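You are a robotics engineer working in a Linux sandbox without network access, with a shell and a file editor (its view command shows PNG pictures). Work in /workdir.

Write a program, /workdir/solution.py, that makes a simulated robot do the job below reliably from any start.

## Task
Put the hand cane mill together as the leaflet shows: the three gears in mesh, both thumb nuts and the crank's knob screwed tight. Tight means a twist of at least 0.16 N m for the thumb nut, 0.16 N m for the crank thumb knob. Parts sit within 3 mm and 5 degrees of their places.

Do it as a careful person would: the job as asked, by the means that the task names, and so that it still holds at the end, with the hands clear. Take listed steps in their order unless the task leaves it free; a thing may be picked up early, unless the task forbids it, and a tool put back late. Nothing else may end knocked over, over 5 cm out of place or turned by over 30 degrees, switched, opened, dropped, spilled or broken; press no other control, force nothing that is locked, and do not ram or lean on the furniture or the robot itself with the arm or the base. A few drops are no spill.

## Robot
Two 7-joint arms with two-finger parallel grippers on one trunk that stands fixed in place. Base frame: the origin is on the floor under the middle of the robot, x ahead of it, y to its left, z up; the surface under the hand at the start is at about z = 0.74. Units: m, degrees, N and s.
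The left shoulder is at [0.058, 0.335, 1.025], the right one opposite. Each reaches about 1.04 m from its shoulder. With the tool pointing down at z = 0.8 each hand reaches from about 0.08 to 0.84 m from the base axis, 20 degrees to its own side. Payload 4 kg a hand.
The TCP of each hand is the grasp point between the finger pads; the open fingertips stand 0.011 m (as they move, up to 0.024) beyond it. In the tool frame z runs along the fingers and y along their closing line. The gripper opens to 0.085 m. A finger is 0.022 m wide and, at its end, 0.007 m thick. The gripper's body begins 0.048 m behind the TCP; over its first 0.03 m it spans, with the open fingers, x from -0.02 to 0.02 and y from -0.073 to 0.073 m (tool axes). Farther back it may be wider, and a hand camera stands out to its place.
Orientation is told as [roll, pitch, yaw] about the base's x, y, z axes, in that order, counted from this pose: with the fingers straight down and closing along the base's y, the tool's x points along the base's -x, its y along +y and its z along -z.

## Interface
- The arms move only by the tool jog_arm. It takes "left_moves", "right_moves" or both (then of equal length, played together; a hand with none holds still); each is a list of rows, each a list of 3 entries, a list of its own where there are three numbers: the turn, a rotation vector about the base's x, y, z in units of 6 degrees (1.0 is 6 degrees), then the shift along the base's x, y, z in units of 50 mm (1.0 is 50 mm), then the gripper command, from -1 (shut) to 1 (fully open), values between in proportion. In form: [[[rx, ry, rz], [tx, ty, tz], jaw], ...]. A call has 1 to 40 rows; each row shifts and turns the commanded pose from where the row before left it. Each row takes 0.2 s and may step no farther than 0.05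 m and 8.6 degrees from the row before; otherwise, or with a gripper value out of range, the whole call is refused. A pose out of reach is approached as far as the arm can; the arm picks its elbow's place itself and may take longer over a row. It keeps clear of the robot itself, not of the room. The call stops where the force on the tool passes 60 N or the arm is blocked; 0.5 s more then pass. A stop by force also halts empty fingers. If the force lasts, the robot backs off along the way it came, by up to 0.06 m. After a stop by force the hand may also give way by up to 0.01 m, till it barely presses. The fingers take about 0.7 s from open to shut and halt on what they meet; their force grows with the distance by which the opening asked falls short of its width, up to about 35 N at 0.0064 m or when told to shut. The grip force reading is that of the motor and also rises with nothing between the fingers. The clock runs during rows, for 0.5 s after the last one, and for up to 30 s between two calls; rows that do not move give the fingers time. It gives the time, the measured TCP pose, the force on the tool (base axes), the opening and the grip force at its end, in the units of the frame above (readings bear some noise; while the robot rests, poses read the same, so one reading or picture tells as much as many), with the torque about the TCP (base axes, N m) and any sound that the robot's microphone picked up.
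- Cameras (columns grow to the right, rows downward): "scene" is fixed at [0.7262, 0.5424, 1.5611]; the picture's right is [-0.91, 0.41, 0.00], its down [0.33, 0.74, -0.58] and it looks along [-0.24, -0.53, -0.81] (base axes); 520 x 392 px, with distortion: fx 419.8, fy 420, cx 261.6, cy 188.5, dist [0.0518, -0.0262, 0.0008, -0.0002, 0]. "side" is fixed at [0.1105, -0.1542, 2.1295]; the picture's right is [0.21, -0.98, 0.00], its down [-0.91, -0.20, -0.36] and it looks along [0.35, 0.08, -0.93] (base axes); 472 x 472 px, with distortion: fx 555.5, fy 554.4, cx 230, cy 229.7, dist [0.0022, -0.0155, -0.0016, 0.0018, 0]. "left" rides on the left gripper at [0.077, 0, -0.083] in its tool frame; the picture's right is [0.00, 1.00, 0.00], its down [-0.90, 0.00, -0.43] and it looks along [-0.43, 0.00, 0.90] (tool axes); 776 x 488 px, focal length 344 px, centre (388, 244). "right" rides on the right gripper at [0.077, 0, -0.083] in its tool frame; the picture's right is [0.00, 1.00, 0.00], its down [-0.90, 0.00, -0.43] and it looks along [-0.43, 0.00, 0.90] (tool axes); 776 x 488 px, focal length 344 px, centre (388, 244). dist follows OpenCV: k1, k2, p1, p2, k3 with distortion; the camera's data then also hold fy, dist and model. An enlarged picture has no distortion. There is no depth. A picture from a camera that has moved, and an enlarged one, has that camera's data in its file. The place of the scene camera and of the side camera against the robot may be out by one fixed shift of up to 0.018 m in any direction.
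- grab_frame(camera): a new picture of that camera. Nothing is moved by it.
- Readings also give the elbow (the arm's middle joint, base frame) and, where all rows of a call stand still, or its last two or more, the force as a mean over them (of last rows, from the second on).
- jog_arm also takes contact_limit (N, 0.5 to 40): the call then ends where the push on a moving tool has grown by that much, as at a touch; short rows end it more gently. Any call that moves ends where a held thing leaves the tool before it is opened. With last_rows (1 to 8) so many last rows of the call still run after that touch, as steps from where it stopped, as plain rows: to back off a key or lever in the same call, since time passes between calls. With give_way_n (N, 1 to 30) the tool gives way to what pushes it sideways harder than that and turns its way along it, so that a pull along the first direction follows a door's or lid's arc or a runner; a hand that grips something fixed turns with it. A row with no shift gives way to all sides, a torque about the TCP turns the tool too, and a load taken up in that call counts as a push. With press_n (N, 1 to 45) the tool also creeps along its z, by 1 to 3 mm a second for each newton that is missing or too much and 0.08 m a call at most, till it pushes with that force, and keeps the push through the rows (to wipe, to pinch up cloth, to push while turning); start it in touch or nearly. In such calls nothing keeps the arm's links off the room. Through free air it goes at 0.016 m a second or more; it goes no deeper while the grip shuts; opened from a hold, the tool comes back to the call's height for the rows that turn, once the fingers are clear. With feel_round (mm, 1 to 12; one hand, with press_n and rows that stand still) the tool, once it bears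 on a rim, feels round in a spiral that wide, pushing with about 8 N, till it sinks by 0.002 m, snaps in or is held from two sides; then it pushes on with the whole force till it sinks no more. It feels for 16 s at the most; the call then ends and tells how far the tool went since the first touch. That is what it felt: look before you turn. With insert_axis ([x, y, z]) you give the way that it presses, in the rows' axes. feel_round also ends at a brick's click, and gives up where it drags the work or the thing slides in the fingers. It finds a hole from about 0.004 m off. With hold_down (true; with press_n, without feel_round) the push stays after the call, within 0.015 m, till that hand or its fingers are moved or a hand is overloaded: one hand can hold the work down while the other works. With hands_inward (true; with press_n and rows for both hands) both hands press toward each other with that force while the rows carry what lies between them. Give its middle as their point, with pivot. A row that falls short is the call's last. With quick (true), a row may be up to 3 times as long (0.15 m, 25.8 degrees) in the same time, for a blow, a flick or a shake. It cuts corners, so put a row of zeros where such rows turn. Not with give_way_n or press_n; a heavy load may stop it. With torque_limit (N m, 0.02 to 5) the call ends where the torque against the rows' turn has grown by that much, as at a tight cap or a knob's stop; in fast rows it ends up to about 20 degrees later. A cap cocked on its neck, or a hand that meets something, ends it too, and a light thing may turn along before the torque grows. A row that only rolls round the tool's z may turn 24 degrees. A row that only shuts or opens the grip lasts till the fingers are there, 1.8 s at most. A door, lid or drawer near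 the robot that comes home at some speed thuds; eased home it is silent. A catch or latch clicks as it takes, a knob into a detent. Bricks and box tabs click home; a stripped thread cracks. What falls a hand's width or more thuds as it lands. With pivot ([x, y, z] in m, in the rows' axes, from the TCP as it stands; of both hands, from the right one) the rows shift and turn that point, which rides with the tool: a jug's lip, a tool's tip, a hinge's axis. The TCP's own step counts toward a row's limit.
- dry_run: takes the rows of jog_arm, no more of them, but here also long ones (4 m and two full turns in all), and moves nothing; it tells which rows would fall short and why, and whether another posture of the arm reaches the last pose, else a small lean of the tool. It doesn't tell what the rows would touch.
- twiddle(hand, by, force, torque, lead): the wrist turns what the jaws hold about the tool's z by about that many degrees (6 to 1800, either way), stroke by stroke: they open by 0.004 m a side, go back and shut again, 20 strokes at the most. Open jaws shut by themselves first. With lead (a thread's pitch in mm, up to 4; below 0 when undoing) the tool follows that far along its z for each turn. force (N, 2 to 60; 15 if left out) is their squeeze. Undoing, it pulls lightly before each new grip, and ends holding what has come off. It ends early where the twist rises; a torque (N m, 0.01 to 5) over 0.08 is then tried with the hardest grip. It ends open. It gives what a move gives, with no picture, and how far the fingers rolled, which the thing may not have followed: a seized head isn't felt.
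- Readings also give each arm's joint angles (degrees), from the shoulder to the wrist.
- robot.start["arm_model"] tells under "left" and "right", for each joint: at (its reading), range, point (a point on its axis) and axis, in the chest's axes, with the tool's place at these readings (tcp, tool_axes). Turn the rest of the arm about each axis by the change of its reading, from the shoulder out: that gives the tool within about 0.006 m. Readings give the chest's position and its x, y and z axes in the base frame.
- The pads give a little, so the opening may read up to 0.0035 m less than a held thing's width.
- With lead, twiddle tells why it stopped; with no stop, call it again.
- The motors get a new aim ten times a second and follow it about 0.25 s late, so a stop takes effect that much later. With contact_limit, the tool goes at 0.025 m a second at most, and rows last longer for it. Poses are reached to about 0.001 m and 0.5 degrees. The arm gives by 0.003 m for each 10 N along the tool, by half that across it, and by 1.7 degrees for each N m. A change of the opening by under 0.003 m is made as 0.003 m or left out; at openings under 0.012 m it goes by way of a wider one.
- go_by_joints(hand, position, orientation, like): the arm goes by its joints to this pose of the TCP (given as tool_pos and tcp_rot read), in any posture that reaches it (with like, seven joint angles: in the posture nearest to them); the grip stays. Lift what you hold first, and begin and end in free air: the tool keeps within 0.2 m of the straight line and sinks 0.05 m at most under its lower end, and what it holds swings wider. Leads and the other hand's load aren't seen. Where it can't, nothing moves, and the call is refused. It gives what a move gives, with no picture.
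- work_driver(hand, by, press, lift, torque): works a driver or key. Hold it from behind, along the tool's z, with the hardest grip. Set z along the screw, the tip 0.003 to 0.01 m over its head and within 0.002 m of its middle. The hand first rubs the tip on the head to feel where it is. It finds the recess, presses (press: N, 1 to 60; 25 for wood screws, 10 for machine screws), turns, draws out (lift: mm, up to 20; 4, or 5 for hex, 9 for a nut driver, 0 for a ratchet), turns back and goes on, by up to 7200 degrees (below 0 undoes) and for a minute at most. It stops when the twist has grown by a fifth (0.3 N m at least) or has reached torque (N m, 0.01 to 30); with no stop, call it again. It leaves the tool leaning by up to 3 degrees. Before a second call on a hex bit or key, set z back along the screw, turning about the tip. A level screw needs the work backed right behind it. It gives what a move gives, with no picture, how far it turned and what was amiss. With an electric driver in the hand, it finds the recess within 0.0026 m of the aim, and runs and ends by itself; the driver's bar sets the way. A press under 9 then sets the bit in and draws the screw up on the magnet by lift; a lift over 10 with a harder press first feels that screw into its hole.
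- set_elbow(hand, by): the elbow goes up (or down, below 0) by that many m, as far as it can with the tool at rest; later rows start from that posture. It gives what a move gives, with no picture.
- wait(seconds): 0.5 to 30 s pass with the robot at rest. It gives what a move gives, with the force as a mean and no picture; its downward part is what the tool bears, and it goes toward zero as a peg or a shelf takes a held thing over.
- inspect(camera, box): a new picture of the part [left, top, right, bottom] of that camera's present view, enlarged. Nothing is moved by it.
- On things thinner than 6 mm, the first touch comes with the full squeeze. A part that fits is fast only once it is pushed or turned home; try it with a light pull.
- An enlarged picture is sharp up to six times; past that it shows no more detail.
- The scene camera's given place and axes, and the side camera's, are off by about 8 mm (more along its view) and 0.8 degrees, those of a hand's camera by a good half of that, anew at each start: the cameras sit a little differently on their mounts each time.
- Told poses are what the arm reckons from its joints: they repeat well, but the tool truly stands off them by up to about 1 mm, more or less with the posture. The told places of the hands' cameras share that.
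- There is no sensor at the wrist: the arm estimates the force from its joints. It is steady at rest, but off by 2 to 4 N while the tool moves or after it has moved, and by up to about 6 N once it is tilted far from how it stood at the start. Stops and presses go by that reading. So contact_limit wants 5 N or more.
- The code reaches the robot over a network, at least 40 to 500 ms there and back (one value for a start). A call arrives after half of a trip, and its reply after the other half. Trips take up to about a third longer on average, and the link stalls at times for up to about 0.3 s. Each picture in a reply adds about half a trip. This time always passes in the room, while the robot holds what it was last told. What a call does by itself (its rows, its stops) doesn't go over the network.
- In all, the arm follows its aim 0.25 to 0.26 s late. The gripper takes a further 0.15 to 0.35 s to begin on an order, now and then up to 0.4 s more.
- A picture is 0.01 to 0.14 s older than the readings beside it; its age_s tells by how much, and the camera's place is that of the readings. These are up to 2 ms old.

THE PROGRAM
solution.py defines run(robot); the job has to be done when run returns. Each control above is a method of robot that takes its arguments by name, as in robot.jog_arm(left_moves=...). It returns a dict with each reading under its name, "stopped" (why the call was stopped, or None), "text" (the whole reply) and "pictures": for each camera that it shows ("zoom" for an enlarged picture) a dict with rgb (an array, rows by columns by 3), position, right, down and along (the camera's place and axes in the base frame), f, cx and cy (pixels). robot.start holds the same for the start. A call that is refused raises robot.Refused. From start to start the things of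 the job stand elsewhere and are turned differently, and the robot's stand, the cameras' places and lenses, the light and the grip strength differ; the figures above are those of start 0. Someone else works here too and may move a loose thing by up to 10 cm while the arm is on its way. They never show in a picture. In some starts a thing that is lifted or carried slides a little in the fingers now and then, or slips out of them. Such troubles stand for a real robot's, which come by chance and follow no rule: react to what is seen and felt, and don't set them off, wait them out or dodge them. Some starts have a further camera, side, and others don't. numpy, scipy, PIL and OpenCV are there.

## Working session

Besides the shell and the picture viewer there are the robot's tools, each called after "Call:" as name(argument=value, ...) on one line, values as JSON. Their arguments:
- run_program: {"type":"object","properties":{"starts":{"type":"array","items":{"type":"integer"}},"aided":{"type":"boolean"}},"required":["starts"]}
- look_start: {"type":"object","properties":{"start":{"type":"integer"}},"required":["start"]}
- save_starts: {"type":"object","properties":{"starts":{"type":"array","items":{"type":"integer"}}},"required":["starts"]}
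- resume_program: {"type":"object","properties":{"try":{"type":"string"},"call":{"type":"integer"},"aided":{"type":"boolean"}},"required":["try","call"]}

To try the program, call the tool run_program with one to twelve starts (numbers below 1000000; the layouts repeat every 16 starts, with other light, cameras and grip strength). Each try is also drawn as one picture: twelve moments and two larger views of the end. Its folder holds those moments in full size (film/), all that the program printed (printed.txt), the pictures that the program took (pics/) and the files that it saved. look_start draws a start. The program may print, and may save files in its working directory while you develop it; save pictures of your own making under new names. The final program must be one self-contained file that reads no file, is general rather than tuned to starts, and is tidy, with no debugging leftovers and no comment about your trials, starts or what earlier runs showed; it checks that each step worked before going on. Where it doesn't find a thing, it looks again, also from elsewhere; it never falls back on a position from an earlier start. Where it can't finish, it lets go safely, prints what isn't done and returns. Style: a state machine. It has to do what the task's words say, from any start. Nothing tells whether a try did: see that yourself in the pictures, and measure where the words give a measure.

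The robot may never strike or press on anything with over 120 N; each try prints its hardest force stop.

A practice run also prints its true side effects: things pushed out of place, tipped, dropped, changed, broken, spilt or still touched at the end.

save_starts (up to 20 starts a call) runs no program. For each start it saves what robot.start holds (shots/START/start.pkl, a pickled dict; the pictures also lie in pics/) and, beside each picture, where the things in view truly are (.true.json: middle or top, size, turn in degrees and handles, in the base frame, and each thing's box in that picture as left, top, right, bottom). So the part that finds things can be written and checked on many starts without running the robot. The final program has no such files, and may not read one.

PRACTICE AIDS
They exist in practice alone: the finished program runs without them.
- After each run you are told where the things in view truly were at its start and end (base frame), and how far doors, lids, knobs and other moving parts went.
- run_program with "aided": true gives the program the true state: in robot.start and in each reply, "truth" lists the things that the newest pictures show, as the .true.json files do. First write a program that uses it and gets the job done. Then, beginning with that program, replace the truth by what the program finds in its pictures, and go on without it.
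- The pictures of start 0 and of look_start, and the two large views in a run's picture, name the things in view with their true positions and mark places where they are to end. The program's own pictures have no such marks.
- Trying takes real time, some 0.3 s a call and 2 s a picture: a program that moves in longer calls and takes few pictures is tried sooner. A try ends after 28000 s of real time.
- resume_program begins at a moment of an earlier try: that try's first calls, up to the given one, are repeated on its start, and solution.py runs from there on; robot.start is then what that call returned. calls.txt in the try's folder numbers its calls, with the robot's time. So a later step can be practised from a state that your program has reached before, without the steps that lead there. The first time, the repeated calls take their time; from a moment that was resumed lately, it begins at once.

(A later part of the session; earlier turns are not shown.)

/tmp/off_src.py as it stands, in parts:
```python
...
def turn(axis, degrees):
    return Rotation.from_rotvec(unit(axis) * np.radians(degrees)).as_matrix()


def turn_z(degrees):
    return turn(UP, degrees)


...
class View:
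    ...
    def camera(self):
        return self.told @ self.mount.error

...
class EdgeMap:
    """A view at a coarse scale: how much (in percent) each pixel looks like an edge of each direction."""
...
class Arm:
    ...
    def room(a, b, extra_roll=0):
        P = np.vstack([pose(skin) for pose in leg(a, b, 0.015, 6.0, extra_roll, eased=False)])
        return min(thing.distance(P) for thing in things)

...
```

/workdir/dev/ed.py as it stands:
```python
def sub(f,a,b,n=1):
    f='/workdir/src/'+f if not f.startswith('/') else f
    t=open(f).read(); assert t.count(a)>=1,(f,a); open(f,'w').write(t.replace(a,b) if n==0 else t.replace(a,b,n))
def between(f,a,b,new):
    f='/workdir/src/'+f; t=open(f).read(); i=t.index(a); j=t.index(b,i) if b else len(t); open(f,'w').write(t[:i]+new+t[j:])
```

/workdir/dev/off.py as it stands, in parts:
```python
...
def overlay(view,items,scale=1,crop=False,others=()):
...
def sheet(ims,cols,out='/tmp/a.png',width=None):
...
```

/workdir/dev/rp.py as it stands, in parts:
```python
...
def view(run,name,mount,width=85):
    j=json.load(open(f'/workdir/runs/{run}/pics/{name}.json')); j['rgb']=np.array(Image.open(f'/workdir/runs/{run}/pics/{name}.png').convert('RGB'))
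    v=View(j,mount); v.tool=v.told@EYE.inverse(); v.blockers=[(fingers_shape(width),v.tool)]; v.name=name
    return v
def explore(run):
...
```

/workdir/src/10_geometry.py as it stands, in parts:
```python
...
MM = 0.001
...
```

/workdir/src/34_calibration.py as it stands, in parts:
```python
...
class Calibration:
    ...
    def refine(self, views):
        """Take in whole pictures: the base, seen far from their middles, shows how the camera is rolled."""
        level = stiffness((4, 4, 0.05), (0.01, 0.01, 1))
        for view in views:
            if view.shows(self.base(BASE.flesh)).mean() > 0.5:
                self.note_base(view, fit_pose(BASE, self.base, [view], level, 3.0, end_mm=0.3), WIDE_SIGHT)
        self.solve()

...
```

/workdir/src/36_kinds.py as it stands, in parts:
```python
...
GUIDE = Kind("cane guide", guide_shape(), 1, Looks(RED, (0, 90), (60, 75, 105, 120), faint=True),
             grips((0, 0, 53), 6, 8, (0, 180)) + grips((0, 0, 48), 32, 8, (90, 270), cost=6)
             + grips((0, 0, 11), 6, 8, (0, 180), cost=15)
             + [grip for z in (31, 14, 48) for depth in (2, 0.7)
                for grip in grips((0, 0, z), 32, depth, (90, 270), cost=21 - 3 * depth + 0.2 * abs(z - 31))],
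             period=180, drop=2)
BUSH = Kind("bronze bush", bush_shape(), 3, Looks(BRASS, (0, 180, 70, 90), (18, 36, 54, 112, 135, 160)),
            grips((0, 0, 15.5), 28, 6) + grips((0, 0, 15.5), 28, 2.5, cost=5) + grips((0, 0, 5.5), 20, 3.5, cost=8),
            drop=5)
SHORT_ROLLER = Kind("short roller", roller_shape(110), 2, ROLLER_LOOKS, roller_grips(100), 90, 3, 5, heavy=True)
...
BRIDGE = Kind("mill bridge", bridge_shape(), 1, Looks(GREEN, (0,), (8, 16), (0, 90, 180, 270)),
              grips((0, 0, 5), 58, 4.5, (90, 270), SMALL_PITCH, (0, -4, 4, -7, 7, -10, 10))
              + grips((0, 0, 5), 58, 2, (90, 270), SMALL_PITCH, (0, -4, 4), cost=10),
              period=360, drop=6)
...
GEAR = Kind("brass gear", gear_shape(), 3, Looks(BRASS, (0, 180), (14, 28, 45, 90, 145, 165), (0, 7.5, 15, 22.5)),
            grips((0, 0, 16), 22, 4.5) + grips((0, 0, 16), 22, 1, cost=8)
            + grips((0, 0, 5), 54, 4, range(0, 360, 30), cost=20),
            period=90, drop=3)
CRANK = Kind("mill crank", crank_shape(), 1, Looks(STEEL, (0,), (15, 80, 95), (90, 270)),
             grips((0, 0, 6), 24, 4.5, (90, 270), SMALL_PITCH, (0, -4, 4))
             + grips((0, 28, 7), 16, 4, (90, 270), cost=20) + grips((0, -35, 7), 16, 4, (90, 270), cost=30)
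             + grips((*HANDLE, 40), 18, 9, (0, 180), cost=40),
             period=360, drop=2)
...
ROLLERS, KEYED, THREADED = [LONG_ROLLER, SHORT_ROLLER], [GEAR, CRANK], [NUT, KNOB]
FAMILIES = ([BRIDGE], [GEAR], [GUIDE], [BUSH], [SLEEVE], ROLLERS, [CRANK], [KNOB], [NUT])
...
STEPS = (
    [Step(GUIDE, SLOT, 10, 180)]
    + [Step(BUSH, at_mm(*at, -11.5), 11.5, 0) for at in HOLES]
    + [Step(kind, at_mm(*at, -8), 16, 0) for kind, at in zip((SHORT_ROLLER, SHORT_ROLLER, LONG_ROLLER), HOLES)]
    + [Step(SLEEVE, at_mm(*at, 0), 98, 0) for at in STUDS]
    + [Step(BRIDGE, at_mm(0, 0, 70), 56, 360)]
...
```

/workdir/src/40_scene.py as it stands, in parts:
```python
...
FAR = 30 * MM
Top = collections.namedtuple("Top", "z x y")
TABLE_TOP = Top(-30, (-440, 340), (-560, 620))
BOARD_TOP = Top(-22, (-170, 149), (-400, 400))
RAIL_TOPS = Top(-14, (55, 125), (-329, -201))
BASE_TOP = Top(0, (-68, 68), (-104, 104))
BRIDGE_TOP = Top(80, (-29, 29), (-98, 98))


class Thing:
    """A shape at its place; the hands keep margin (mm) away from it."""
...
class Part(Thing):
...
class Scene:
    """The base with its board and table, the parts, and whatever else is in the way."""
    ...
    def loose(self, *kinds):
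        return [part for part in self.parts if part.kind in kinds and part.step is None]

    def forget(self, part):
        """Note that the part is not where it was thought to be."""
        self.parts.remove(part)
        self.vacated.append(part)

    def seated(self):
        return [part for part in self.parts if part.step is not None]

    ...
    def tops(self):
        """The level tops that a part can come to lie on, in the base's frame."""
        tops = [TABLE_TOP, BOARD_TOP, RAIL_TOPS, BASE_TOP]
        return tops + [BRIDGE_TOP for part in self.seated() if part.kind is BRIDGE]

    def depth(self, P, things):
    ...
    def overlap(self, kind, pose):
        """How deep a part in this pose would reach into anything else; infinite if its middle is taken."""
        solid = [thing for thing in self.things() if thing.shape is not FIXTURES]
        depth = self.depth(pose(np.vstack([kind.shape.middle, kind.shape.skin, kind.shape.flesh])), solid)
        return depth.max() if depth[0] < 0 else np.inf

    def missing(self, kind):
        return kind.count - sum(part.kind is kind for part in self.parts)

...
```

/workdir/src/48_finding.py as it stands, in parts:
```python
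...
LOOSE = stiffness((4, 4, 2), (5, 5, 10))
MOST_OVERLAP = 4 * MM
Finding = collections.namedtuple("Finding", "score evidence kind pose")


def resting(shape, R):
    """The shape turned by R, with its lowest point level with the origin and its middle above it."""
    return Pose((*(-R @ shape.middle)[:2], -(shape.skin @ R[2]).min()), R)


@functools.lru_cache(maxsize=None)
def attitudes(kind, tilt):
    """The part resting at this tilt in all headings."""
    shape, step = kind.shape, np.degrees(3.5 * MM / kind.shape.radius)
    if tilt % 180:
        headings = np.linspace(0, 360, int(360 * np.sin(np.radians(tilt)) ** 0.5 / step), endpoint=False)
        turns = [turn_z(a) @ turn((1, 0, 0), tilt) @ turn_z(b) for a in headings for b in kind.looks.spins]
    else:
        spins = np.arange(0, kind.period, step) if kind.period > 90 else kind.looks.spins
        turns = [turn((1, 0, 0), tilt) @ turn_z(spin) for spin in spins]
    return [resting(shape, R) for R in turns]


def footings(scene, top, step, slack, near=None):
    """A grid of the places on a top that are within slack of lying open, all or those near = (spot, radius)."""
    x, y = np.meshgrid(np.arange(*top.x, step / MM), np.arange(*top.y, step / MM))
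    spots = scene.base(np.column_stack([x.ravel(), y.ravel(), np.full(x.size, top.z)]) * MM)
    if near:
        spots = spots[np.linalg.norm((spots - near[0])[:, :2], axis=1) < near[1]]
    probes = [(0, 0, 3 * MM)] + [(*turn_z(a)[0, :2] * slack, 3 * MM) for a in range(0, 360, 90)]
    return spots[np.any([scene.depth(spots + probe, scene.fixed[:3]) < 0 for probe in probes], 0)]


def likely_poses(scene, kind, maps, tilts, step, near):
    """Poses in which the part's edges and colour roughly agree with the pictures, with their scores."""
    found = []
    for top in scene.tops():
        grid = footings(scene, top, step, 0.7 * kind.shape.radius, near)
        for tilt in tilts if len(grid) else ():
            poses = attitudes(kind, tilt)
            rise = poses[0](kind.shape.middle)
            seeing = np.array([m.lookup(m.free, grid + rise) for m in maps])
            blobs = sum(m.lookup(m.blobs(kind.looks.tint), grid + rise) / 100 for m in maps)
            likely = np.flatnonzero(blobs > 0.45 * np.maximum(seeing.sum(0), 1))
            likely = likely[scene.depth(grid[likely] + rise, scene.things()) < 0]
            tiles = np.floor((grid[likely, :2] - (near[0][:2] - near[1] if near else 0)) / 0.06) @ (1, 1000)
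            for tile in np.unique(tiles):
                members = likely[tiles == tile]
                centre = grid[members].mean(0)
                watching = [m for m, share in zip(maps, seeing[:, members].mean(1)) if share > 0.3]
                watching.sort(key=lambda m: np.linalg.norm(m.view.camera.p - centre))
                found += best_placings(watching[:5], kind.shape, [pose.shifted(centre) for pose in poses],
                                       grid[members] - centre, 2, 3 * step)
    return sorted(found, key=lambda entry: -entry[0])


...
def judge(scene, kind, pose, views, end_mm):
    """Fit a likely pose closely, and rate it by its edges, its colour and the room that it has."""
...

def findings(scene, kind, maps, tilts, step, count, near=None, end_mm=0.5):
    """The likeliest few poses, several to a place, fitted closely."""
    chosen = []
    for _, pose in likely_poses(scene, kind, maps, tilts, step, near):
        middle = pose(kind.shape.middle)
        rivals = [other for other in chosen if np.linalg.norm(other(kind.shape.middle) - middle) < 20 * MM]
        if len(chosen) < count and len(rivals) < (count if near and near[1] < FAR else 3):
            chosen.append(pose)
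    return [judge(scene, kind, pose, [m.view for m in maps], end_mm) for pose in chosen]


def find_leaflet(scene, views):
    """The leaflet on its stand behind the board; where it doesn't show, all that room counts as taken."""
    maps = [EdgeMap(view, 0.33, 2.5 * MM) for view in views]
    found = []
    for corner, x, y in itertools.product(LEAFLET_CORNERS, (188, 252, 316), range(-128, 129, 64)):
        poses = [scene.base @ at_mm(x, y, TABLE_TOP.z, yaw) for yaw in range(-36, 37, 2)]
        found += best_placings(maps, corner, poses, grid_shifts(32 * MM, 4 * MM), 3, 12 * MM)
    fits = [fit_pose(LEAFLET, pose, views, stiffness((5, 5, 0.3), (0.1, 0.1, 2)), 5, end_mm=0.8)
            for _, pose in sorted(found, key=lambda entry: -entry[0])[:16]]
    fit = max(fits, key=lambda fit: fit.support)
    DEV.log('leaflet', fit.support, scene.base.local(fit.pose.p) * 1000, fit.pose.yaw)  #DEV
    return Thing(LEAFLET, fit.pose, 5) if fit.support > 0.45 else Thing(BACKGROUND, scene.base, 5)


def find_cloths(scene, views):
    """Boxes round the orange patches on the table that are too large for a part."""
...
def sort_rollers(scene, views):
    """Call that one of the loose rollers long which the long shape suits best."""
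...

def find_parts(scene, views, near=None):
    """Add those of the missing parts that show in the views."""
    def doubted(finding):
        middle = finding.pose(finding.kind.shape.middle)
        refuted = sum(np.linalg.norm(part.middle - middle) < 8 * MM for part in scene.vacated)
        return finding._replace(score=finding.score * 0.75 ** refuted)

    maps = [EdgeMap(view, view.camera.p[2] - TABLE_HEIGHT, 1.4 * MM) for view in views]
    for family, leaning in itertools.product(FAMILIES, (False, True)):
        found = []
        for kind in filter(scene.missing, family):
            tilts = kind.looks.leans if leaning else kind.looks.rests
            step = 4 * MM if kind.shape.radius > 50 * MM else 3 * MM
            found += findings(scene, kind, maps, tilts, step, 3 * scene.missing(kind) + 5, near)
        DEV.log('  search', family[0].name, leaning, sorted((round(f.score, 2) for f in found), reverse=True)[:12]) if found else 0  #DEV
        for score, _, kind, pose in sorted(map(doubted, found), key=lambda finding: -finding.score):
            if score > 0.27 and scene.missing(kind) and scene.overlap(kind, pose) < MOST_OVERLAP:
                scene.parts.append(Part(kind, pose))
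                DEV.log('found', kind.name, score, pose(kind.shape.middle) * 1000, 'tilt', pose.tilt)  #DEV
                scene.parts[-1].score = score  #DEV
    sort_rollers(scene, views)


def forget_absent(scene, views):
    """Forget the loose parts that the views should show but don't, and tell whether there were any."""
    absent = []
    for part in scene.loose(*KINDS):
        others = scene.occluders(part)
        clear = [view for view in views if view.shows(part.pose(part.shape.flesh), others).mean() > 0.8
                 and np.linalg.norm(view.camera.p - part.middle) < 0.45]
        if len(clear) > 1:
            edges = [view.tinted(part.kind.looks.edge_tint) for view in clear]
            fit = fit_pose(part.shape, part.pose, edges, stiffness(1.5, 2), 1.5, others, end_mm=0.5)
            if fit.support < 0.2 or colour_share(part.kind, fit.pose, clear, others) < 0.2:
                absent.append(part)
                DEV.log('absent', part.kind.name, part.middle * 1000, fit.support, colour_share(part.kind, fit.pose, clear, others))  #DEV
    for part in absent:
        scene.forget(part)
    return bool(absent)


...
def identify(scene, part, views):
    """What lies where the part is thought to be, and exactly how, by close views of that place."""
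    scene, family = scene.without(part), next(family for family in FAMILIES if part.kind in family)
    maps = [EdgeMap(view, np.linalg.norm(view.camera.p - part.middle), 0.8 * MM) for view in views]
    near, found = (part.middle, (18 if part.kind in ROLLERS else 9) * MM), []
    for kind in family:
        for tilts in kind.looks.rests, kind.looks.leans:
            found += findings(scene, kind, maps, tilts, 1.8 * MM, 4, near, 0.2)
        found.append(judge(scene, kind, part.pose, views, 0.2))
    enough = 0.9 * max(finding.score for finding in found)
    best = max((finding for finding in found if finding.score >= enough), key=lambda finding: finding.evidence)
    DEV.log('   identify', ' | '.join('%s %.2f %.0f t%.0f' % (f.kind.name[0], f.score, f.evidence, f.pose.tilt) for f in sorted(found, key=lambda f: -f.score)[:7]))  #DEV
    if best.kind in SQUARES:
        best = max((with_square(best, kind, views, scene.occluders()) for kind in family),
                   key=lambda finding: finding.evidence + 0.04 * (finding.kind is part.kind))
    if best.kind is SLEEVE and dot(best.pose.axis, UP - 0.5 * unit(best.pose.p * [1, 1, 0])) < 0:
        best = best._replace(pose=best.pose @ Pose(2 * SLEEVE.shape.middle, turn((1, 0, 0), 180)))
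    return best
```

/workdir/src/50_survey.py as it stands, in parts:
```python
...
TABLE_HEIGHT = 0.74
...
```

```bash
cd /workdir/dev; python3 - <<'E'
from ed import *
sub('34_calibration.py','.mean() > 0.5:','.mean() > 0.4:')
sub('40_scene.py','''BASE_TOP = Top(0, (-68, 68), (-104, 104))
BRIDGE_TOP = Top(80, (-29, 29), (-98, 98))
''','''BASE_TOP = Top(0, (-68, 68), (-104, 104))
MILL_TOPS = ((BUSH, Top(8, (-60, 60), (-75, 75))), (SHORT_ROLLER, Top(68, (-55, 55), (-95, 95))),
             (BRIDGE, Top(80, (-35, 35), (-98, 98))), (GEAR, Top(92, (-50, 50), (-95, 95))),
             (GEAR, Top(104, (-40, 40), (-55, 55))), (CRANK, Top(115, (0, 36), (-80, 70))))
''')
sub('40_scene.py','''        tops = [TABLE_TOP, BOARD_TOP, RAIL_TOPS, BASE_TOP]
        return tops + [BRIDGE_TOP for part in self.seated() if part.kind is BRIDGE]
''','''        fitted = [part.kind for part in self.seated()]
        return [TABLE_TOP, BOARD_TOP, RAIL_TOPS, BASE_TOP] + [top for kind, top in MILL_TOPS if kind in fitted]
''')
between('48_finding.py','@functools.lru_cache(maxsize=None)\ndef attitudes','def footings','''@functools.lru_cache(maxsize=None)
def attitudes(kind, tilt, spins=(0,), spacing=3.5 * MM):
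    """The part resting at this tilt in all headings, its ends that far apart from one to the next."""
    step = np.degrees(spacing / kind.shape.radius)
    if tilt % 180:
        headings = np.linspace(0, 360, int(360 * np.sin(np.radians(tilt)) ** 0.5 / step), endpoint=False)
        turns = [turn_z(a) @ turn((1, 0, 0), tilt) @ turn_z(b) for a in headings for b in spins]
    else:
        spins = np.arange(0, kind.period, step) if kind.period > 90 else spins
        turns = [turn((1, 0, 0), tilt) @ turn_z(spin) for spin in spins]
    return [resting(kind.shape, R) for R in turns]


def lying(kind):
    return [attitudes(kind, tilt, kind.looks.spins) for tilt in kind.looks.rests]


def leaning(kind):
    return [attitudes(kind, tilt, kind.looks.spins) for tilt in kind.looks.leans]


def tumbled(kind):
    """However the part may have come to rest after a fall, against the mill or on it."""
    step = max(9, int(np.degrees(5 * MM / kind.shape.radius)))
    if kind.period <= 90:
        return [attitudes(kind, tilt, kind.looks.spins[::2]) for tilt in range(step, 176, step)]
    last = 176 if kind is GUIDE else 120 if kind is CRANK else 80
    return [attitudes(kind, tilt, (spin,), 5 * MM)
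            for tilt in range(step, last, step) for spin in range(0, kind.period, 30)]


''')
sub('48_finding.py','def likely_poses(scene, kind, maps, tilts, step, near):','def likely_poses(scene, kind, maps, ways, step, near):')
sub('48_finding.py','''        for tilt in tilts if len(grid) else ():
            poses = attitudes(kind, tilt)
''','''        for poses in ways(kind) if len(grid) else ():
''')
between('48_finding.py','def findings(','def find_leaflet','''def findings(scene, kind, maps, ways, step, count, near=None, end_mm=0.5):
    """The likeliest few poses, several to a place, fitted closely."""
    chosen, most_rivals = [], count if near and near[1] < FAR else 6 if ways is tumbled else 3
    for _, pose in likely_poses(scene, kind, maps, ways, step, near):
        middle = pose(kind.shape.middle)
        rivals = [other for other in chosen if np.linalg.norm(other(kind.shape.middle) - middle) < 20 * MM]
        if len(chosen) < count and len(rivals) < most_rivals:
            chosen.append(pose)
    return [judge(scene, kind, pose, [m.view for m in maps], end_mm) for pose in chosen]


''')
between('48_finding.py','def find_parts(','def forget_absent','''def find_parts(scene, views, near=None, least=0.27):
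    """Add those of the missing parts that show in the views; near = (spot, radius) searches only there, but harder."""
    def doubted(finding):
        middle = finding.pose(finding.kind.shape.middle)
        refuted = sum(np.linalg.norm(part.middle - middle) < 8 * MM for part in scene.vacated)
        return finding._replace(score=finding.score * 0.75 ** refuted)

    maps = [EdgeMap(view, view.camera.p[2] - TABLE_HEIGHT, 1.4 * MM) for view in views]
    for family in FAMILIES:
        found = []
        for ways in (lying, leaning, tumbled) if near else (lying, leaning):
            for kind in filter(scene.missing, family):
                step = 4 * MM if kind.shape.radius > 50 * MM else 3 * MM
                count = 3 * scene.missing(kind) + (12 if ways is tumbled else 5)
                found += map(doubted, findings(scene, kind, maps, ways, step, count, near))
                DEV.log('  search', kind.name, ways.__name__, np.array(sorted((f.score for f in found), reverse=True)[:10]), 'cpu %.0f' % (time.process_time() - DEV.t0))  #DEV
            adopt(scene, found, SURE)
        adopt(scene, found, least)
    sort_rollers(scene, views)


''')
sub('48_finding.py','def find_parts(','''def adopt(scene, found, least):
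    """Take the best findings for the missing parts, as far as they are rated above least and have room."""
    for score, _, kind, pose in sorted(found, key=lambda finding: -finding.score):
        if score > least and scene.missing(kind) and scene.overlap(kind, pose) < MOST_OVERLAP:
            scene.parts.append(Part(kind, pose))
            DEV.log('found', kind.name, score, pose(kind.shape.middle) * 1000, 'tilt', pose.tilt)  #DEV


def find_parts(''')
sub('48_finding.py','MOST_OVERLAP = 4 * MM\n','MOST_OVERLAP = 4 * MM\nSURE = 0.42\n')
sub('48_finding.py','''    near, found = (part.middle, (18 if part.kind in ROLLERS else 9) * MM), []
    for kind in family:
        for tilts in kind.looks.rests, kind.looks.leans:
            found += findings(scene, kind, maps, tilts, 1.8 * MM, 4, near, 0.2)
        found.append(judge(scene, kind, part.pose, views, 0.2))
''','''    near = part.middle, (18 if part.kind in ROLLERS else 9) * MM
    found = [judge(scene, kind, part.pose, views, 0.2) for kind in family]
    for ways in lying, leaning, tumbled:
        if ways is not tumbled or max(finding.score for finding in found) < 0.55:
            for kind in family:
                found += findings(scene, kind, maps, ways, 1.8 * MM, 4, near, 0.2)
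''')
E
cat > t55.py <<'E'
from rp import *
run='024_start133'; DEV.t0=time.process_time()
base,views,mounts,bias,rest=explore(run); L=DEV.log; DEV.log=lambda *a:None
scene=Scene(base); scene.clutter=[find_leaflet(scene,views),*find_cloths(scene,views)]; find_parts(scene,views); DEV.log=L
for st in STEPS[:5]:
    p=min(scene.loose(st.kind),key=lambda p:p.middle[1]); p.step=st; p.pose=base@st.seat
scene.forget(scene.loose(SHORT_ROLLER)[0])
V=[view(run,n,mounts['right']) for n in('355_right','358_right','362_right')]
find_parts(scene,V,(np.array([.62,-.05,.76]),.2))
sheet([overlay(v,[(t.shape,t.pose) for t in scene.parts]) for v in V],2)
E
time python3 t55.py | grep -v "calib\|pads"
```

```text
0 0s   search short roller lying [0.07 0.00 0.00 0.00 0.00 0.00 0.00 0.00] cpu 95
0 0s   search short roller leaning [0.14 0.07 0.00 0.00 0.00 0.00 0.00 0.00 0.00 0.00] cpu 104
0 0s   search short roller tumbled [0.48 0.47 0.29 0.27 0.27 0.23 0.22 0.22 0.22 0.21] cpu 137
0 0s found short roller 0.48 [602.62 -65.31 790.17] tilt 49.65
real	2m18.694s
user	2m4.209s
sys	0m15.321s
```

View /tmp/a.png

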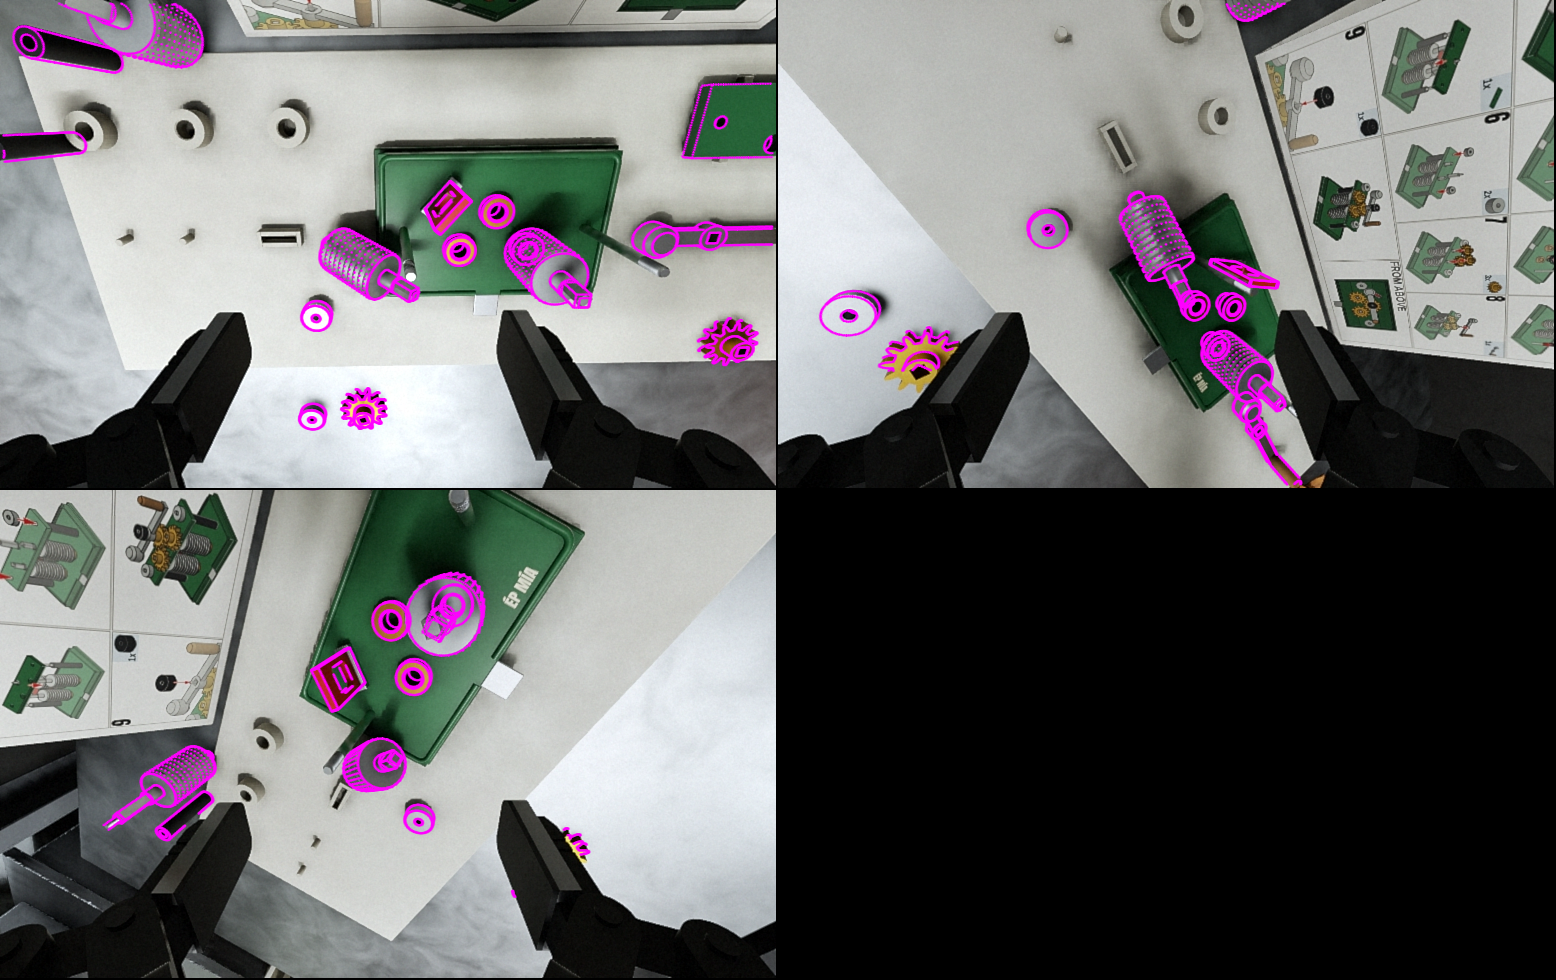

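```bash
cd /workdir; ls; ls src dev bak; wc -l src/*
```

```text
bak
dev
pics
runs
shots
solution.py
src
start0
truth_all.txt
bak:
solution_f.py
src_a
src_b
src_c
src_d
src_e
src_e0
src_f

dev:
base.py
build.py
cal005.pkl
cal005.py
devlib.py
ed.py
lg.sh
lint.py
m_base.py
m_parts.py
measure.py
mont.py
mounts.pkl
mounts_old.pkl
off.py
ov.py
rp.py
sv.py
t1.py
t10.py
t11.py
t12.py
t13.py
t2.py
t20.py
t21.py
t22.py
t23.py
t3.py
t30.py
t31.py
t32.py
t33.py
t34.py
t35.py
t36.py
t37.py
t38.py
t39.py
t4.py
t40.py
t41.py
t42.py
t43.py
t44.py
t45.py
t46.py
t5.py
t50.py
t51.py
t52.py
t53.py
t54.py
t55.py
t6.py
t7.py
t8.py
t9.py
x1.py
x2.py
x3.py
x4.py
xlib.py
xu.py

src:
00_header.py
10_geometry.py
20_shapes.py
22_gripper.py
30_vision.py
32_search.py
34_calibration.py
36_kinds.py
40_scene.py
42_arm.py
44_planning.py
46_looking.py
48_finding.py
50_survey.py
60_job.py
    15 src/00_header.py
   298 src/10_geometry.py
   199 src/20_shapes.py
    61 src/22_gripper.py
   214 src/30_vision.py
   153 src/32_search.py
    61 src/34_calibration.py
   132 src/36_kinds.py
   119 src/40_scene.py
   226 src/42_arm.py
   354 src/44_planning.py
    54 src/46_looking.py
   246 src/48_finding.py
   117 src/50_survey.py
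   506 src/60_job.py
  2755 total
```

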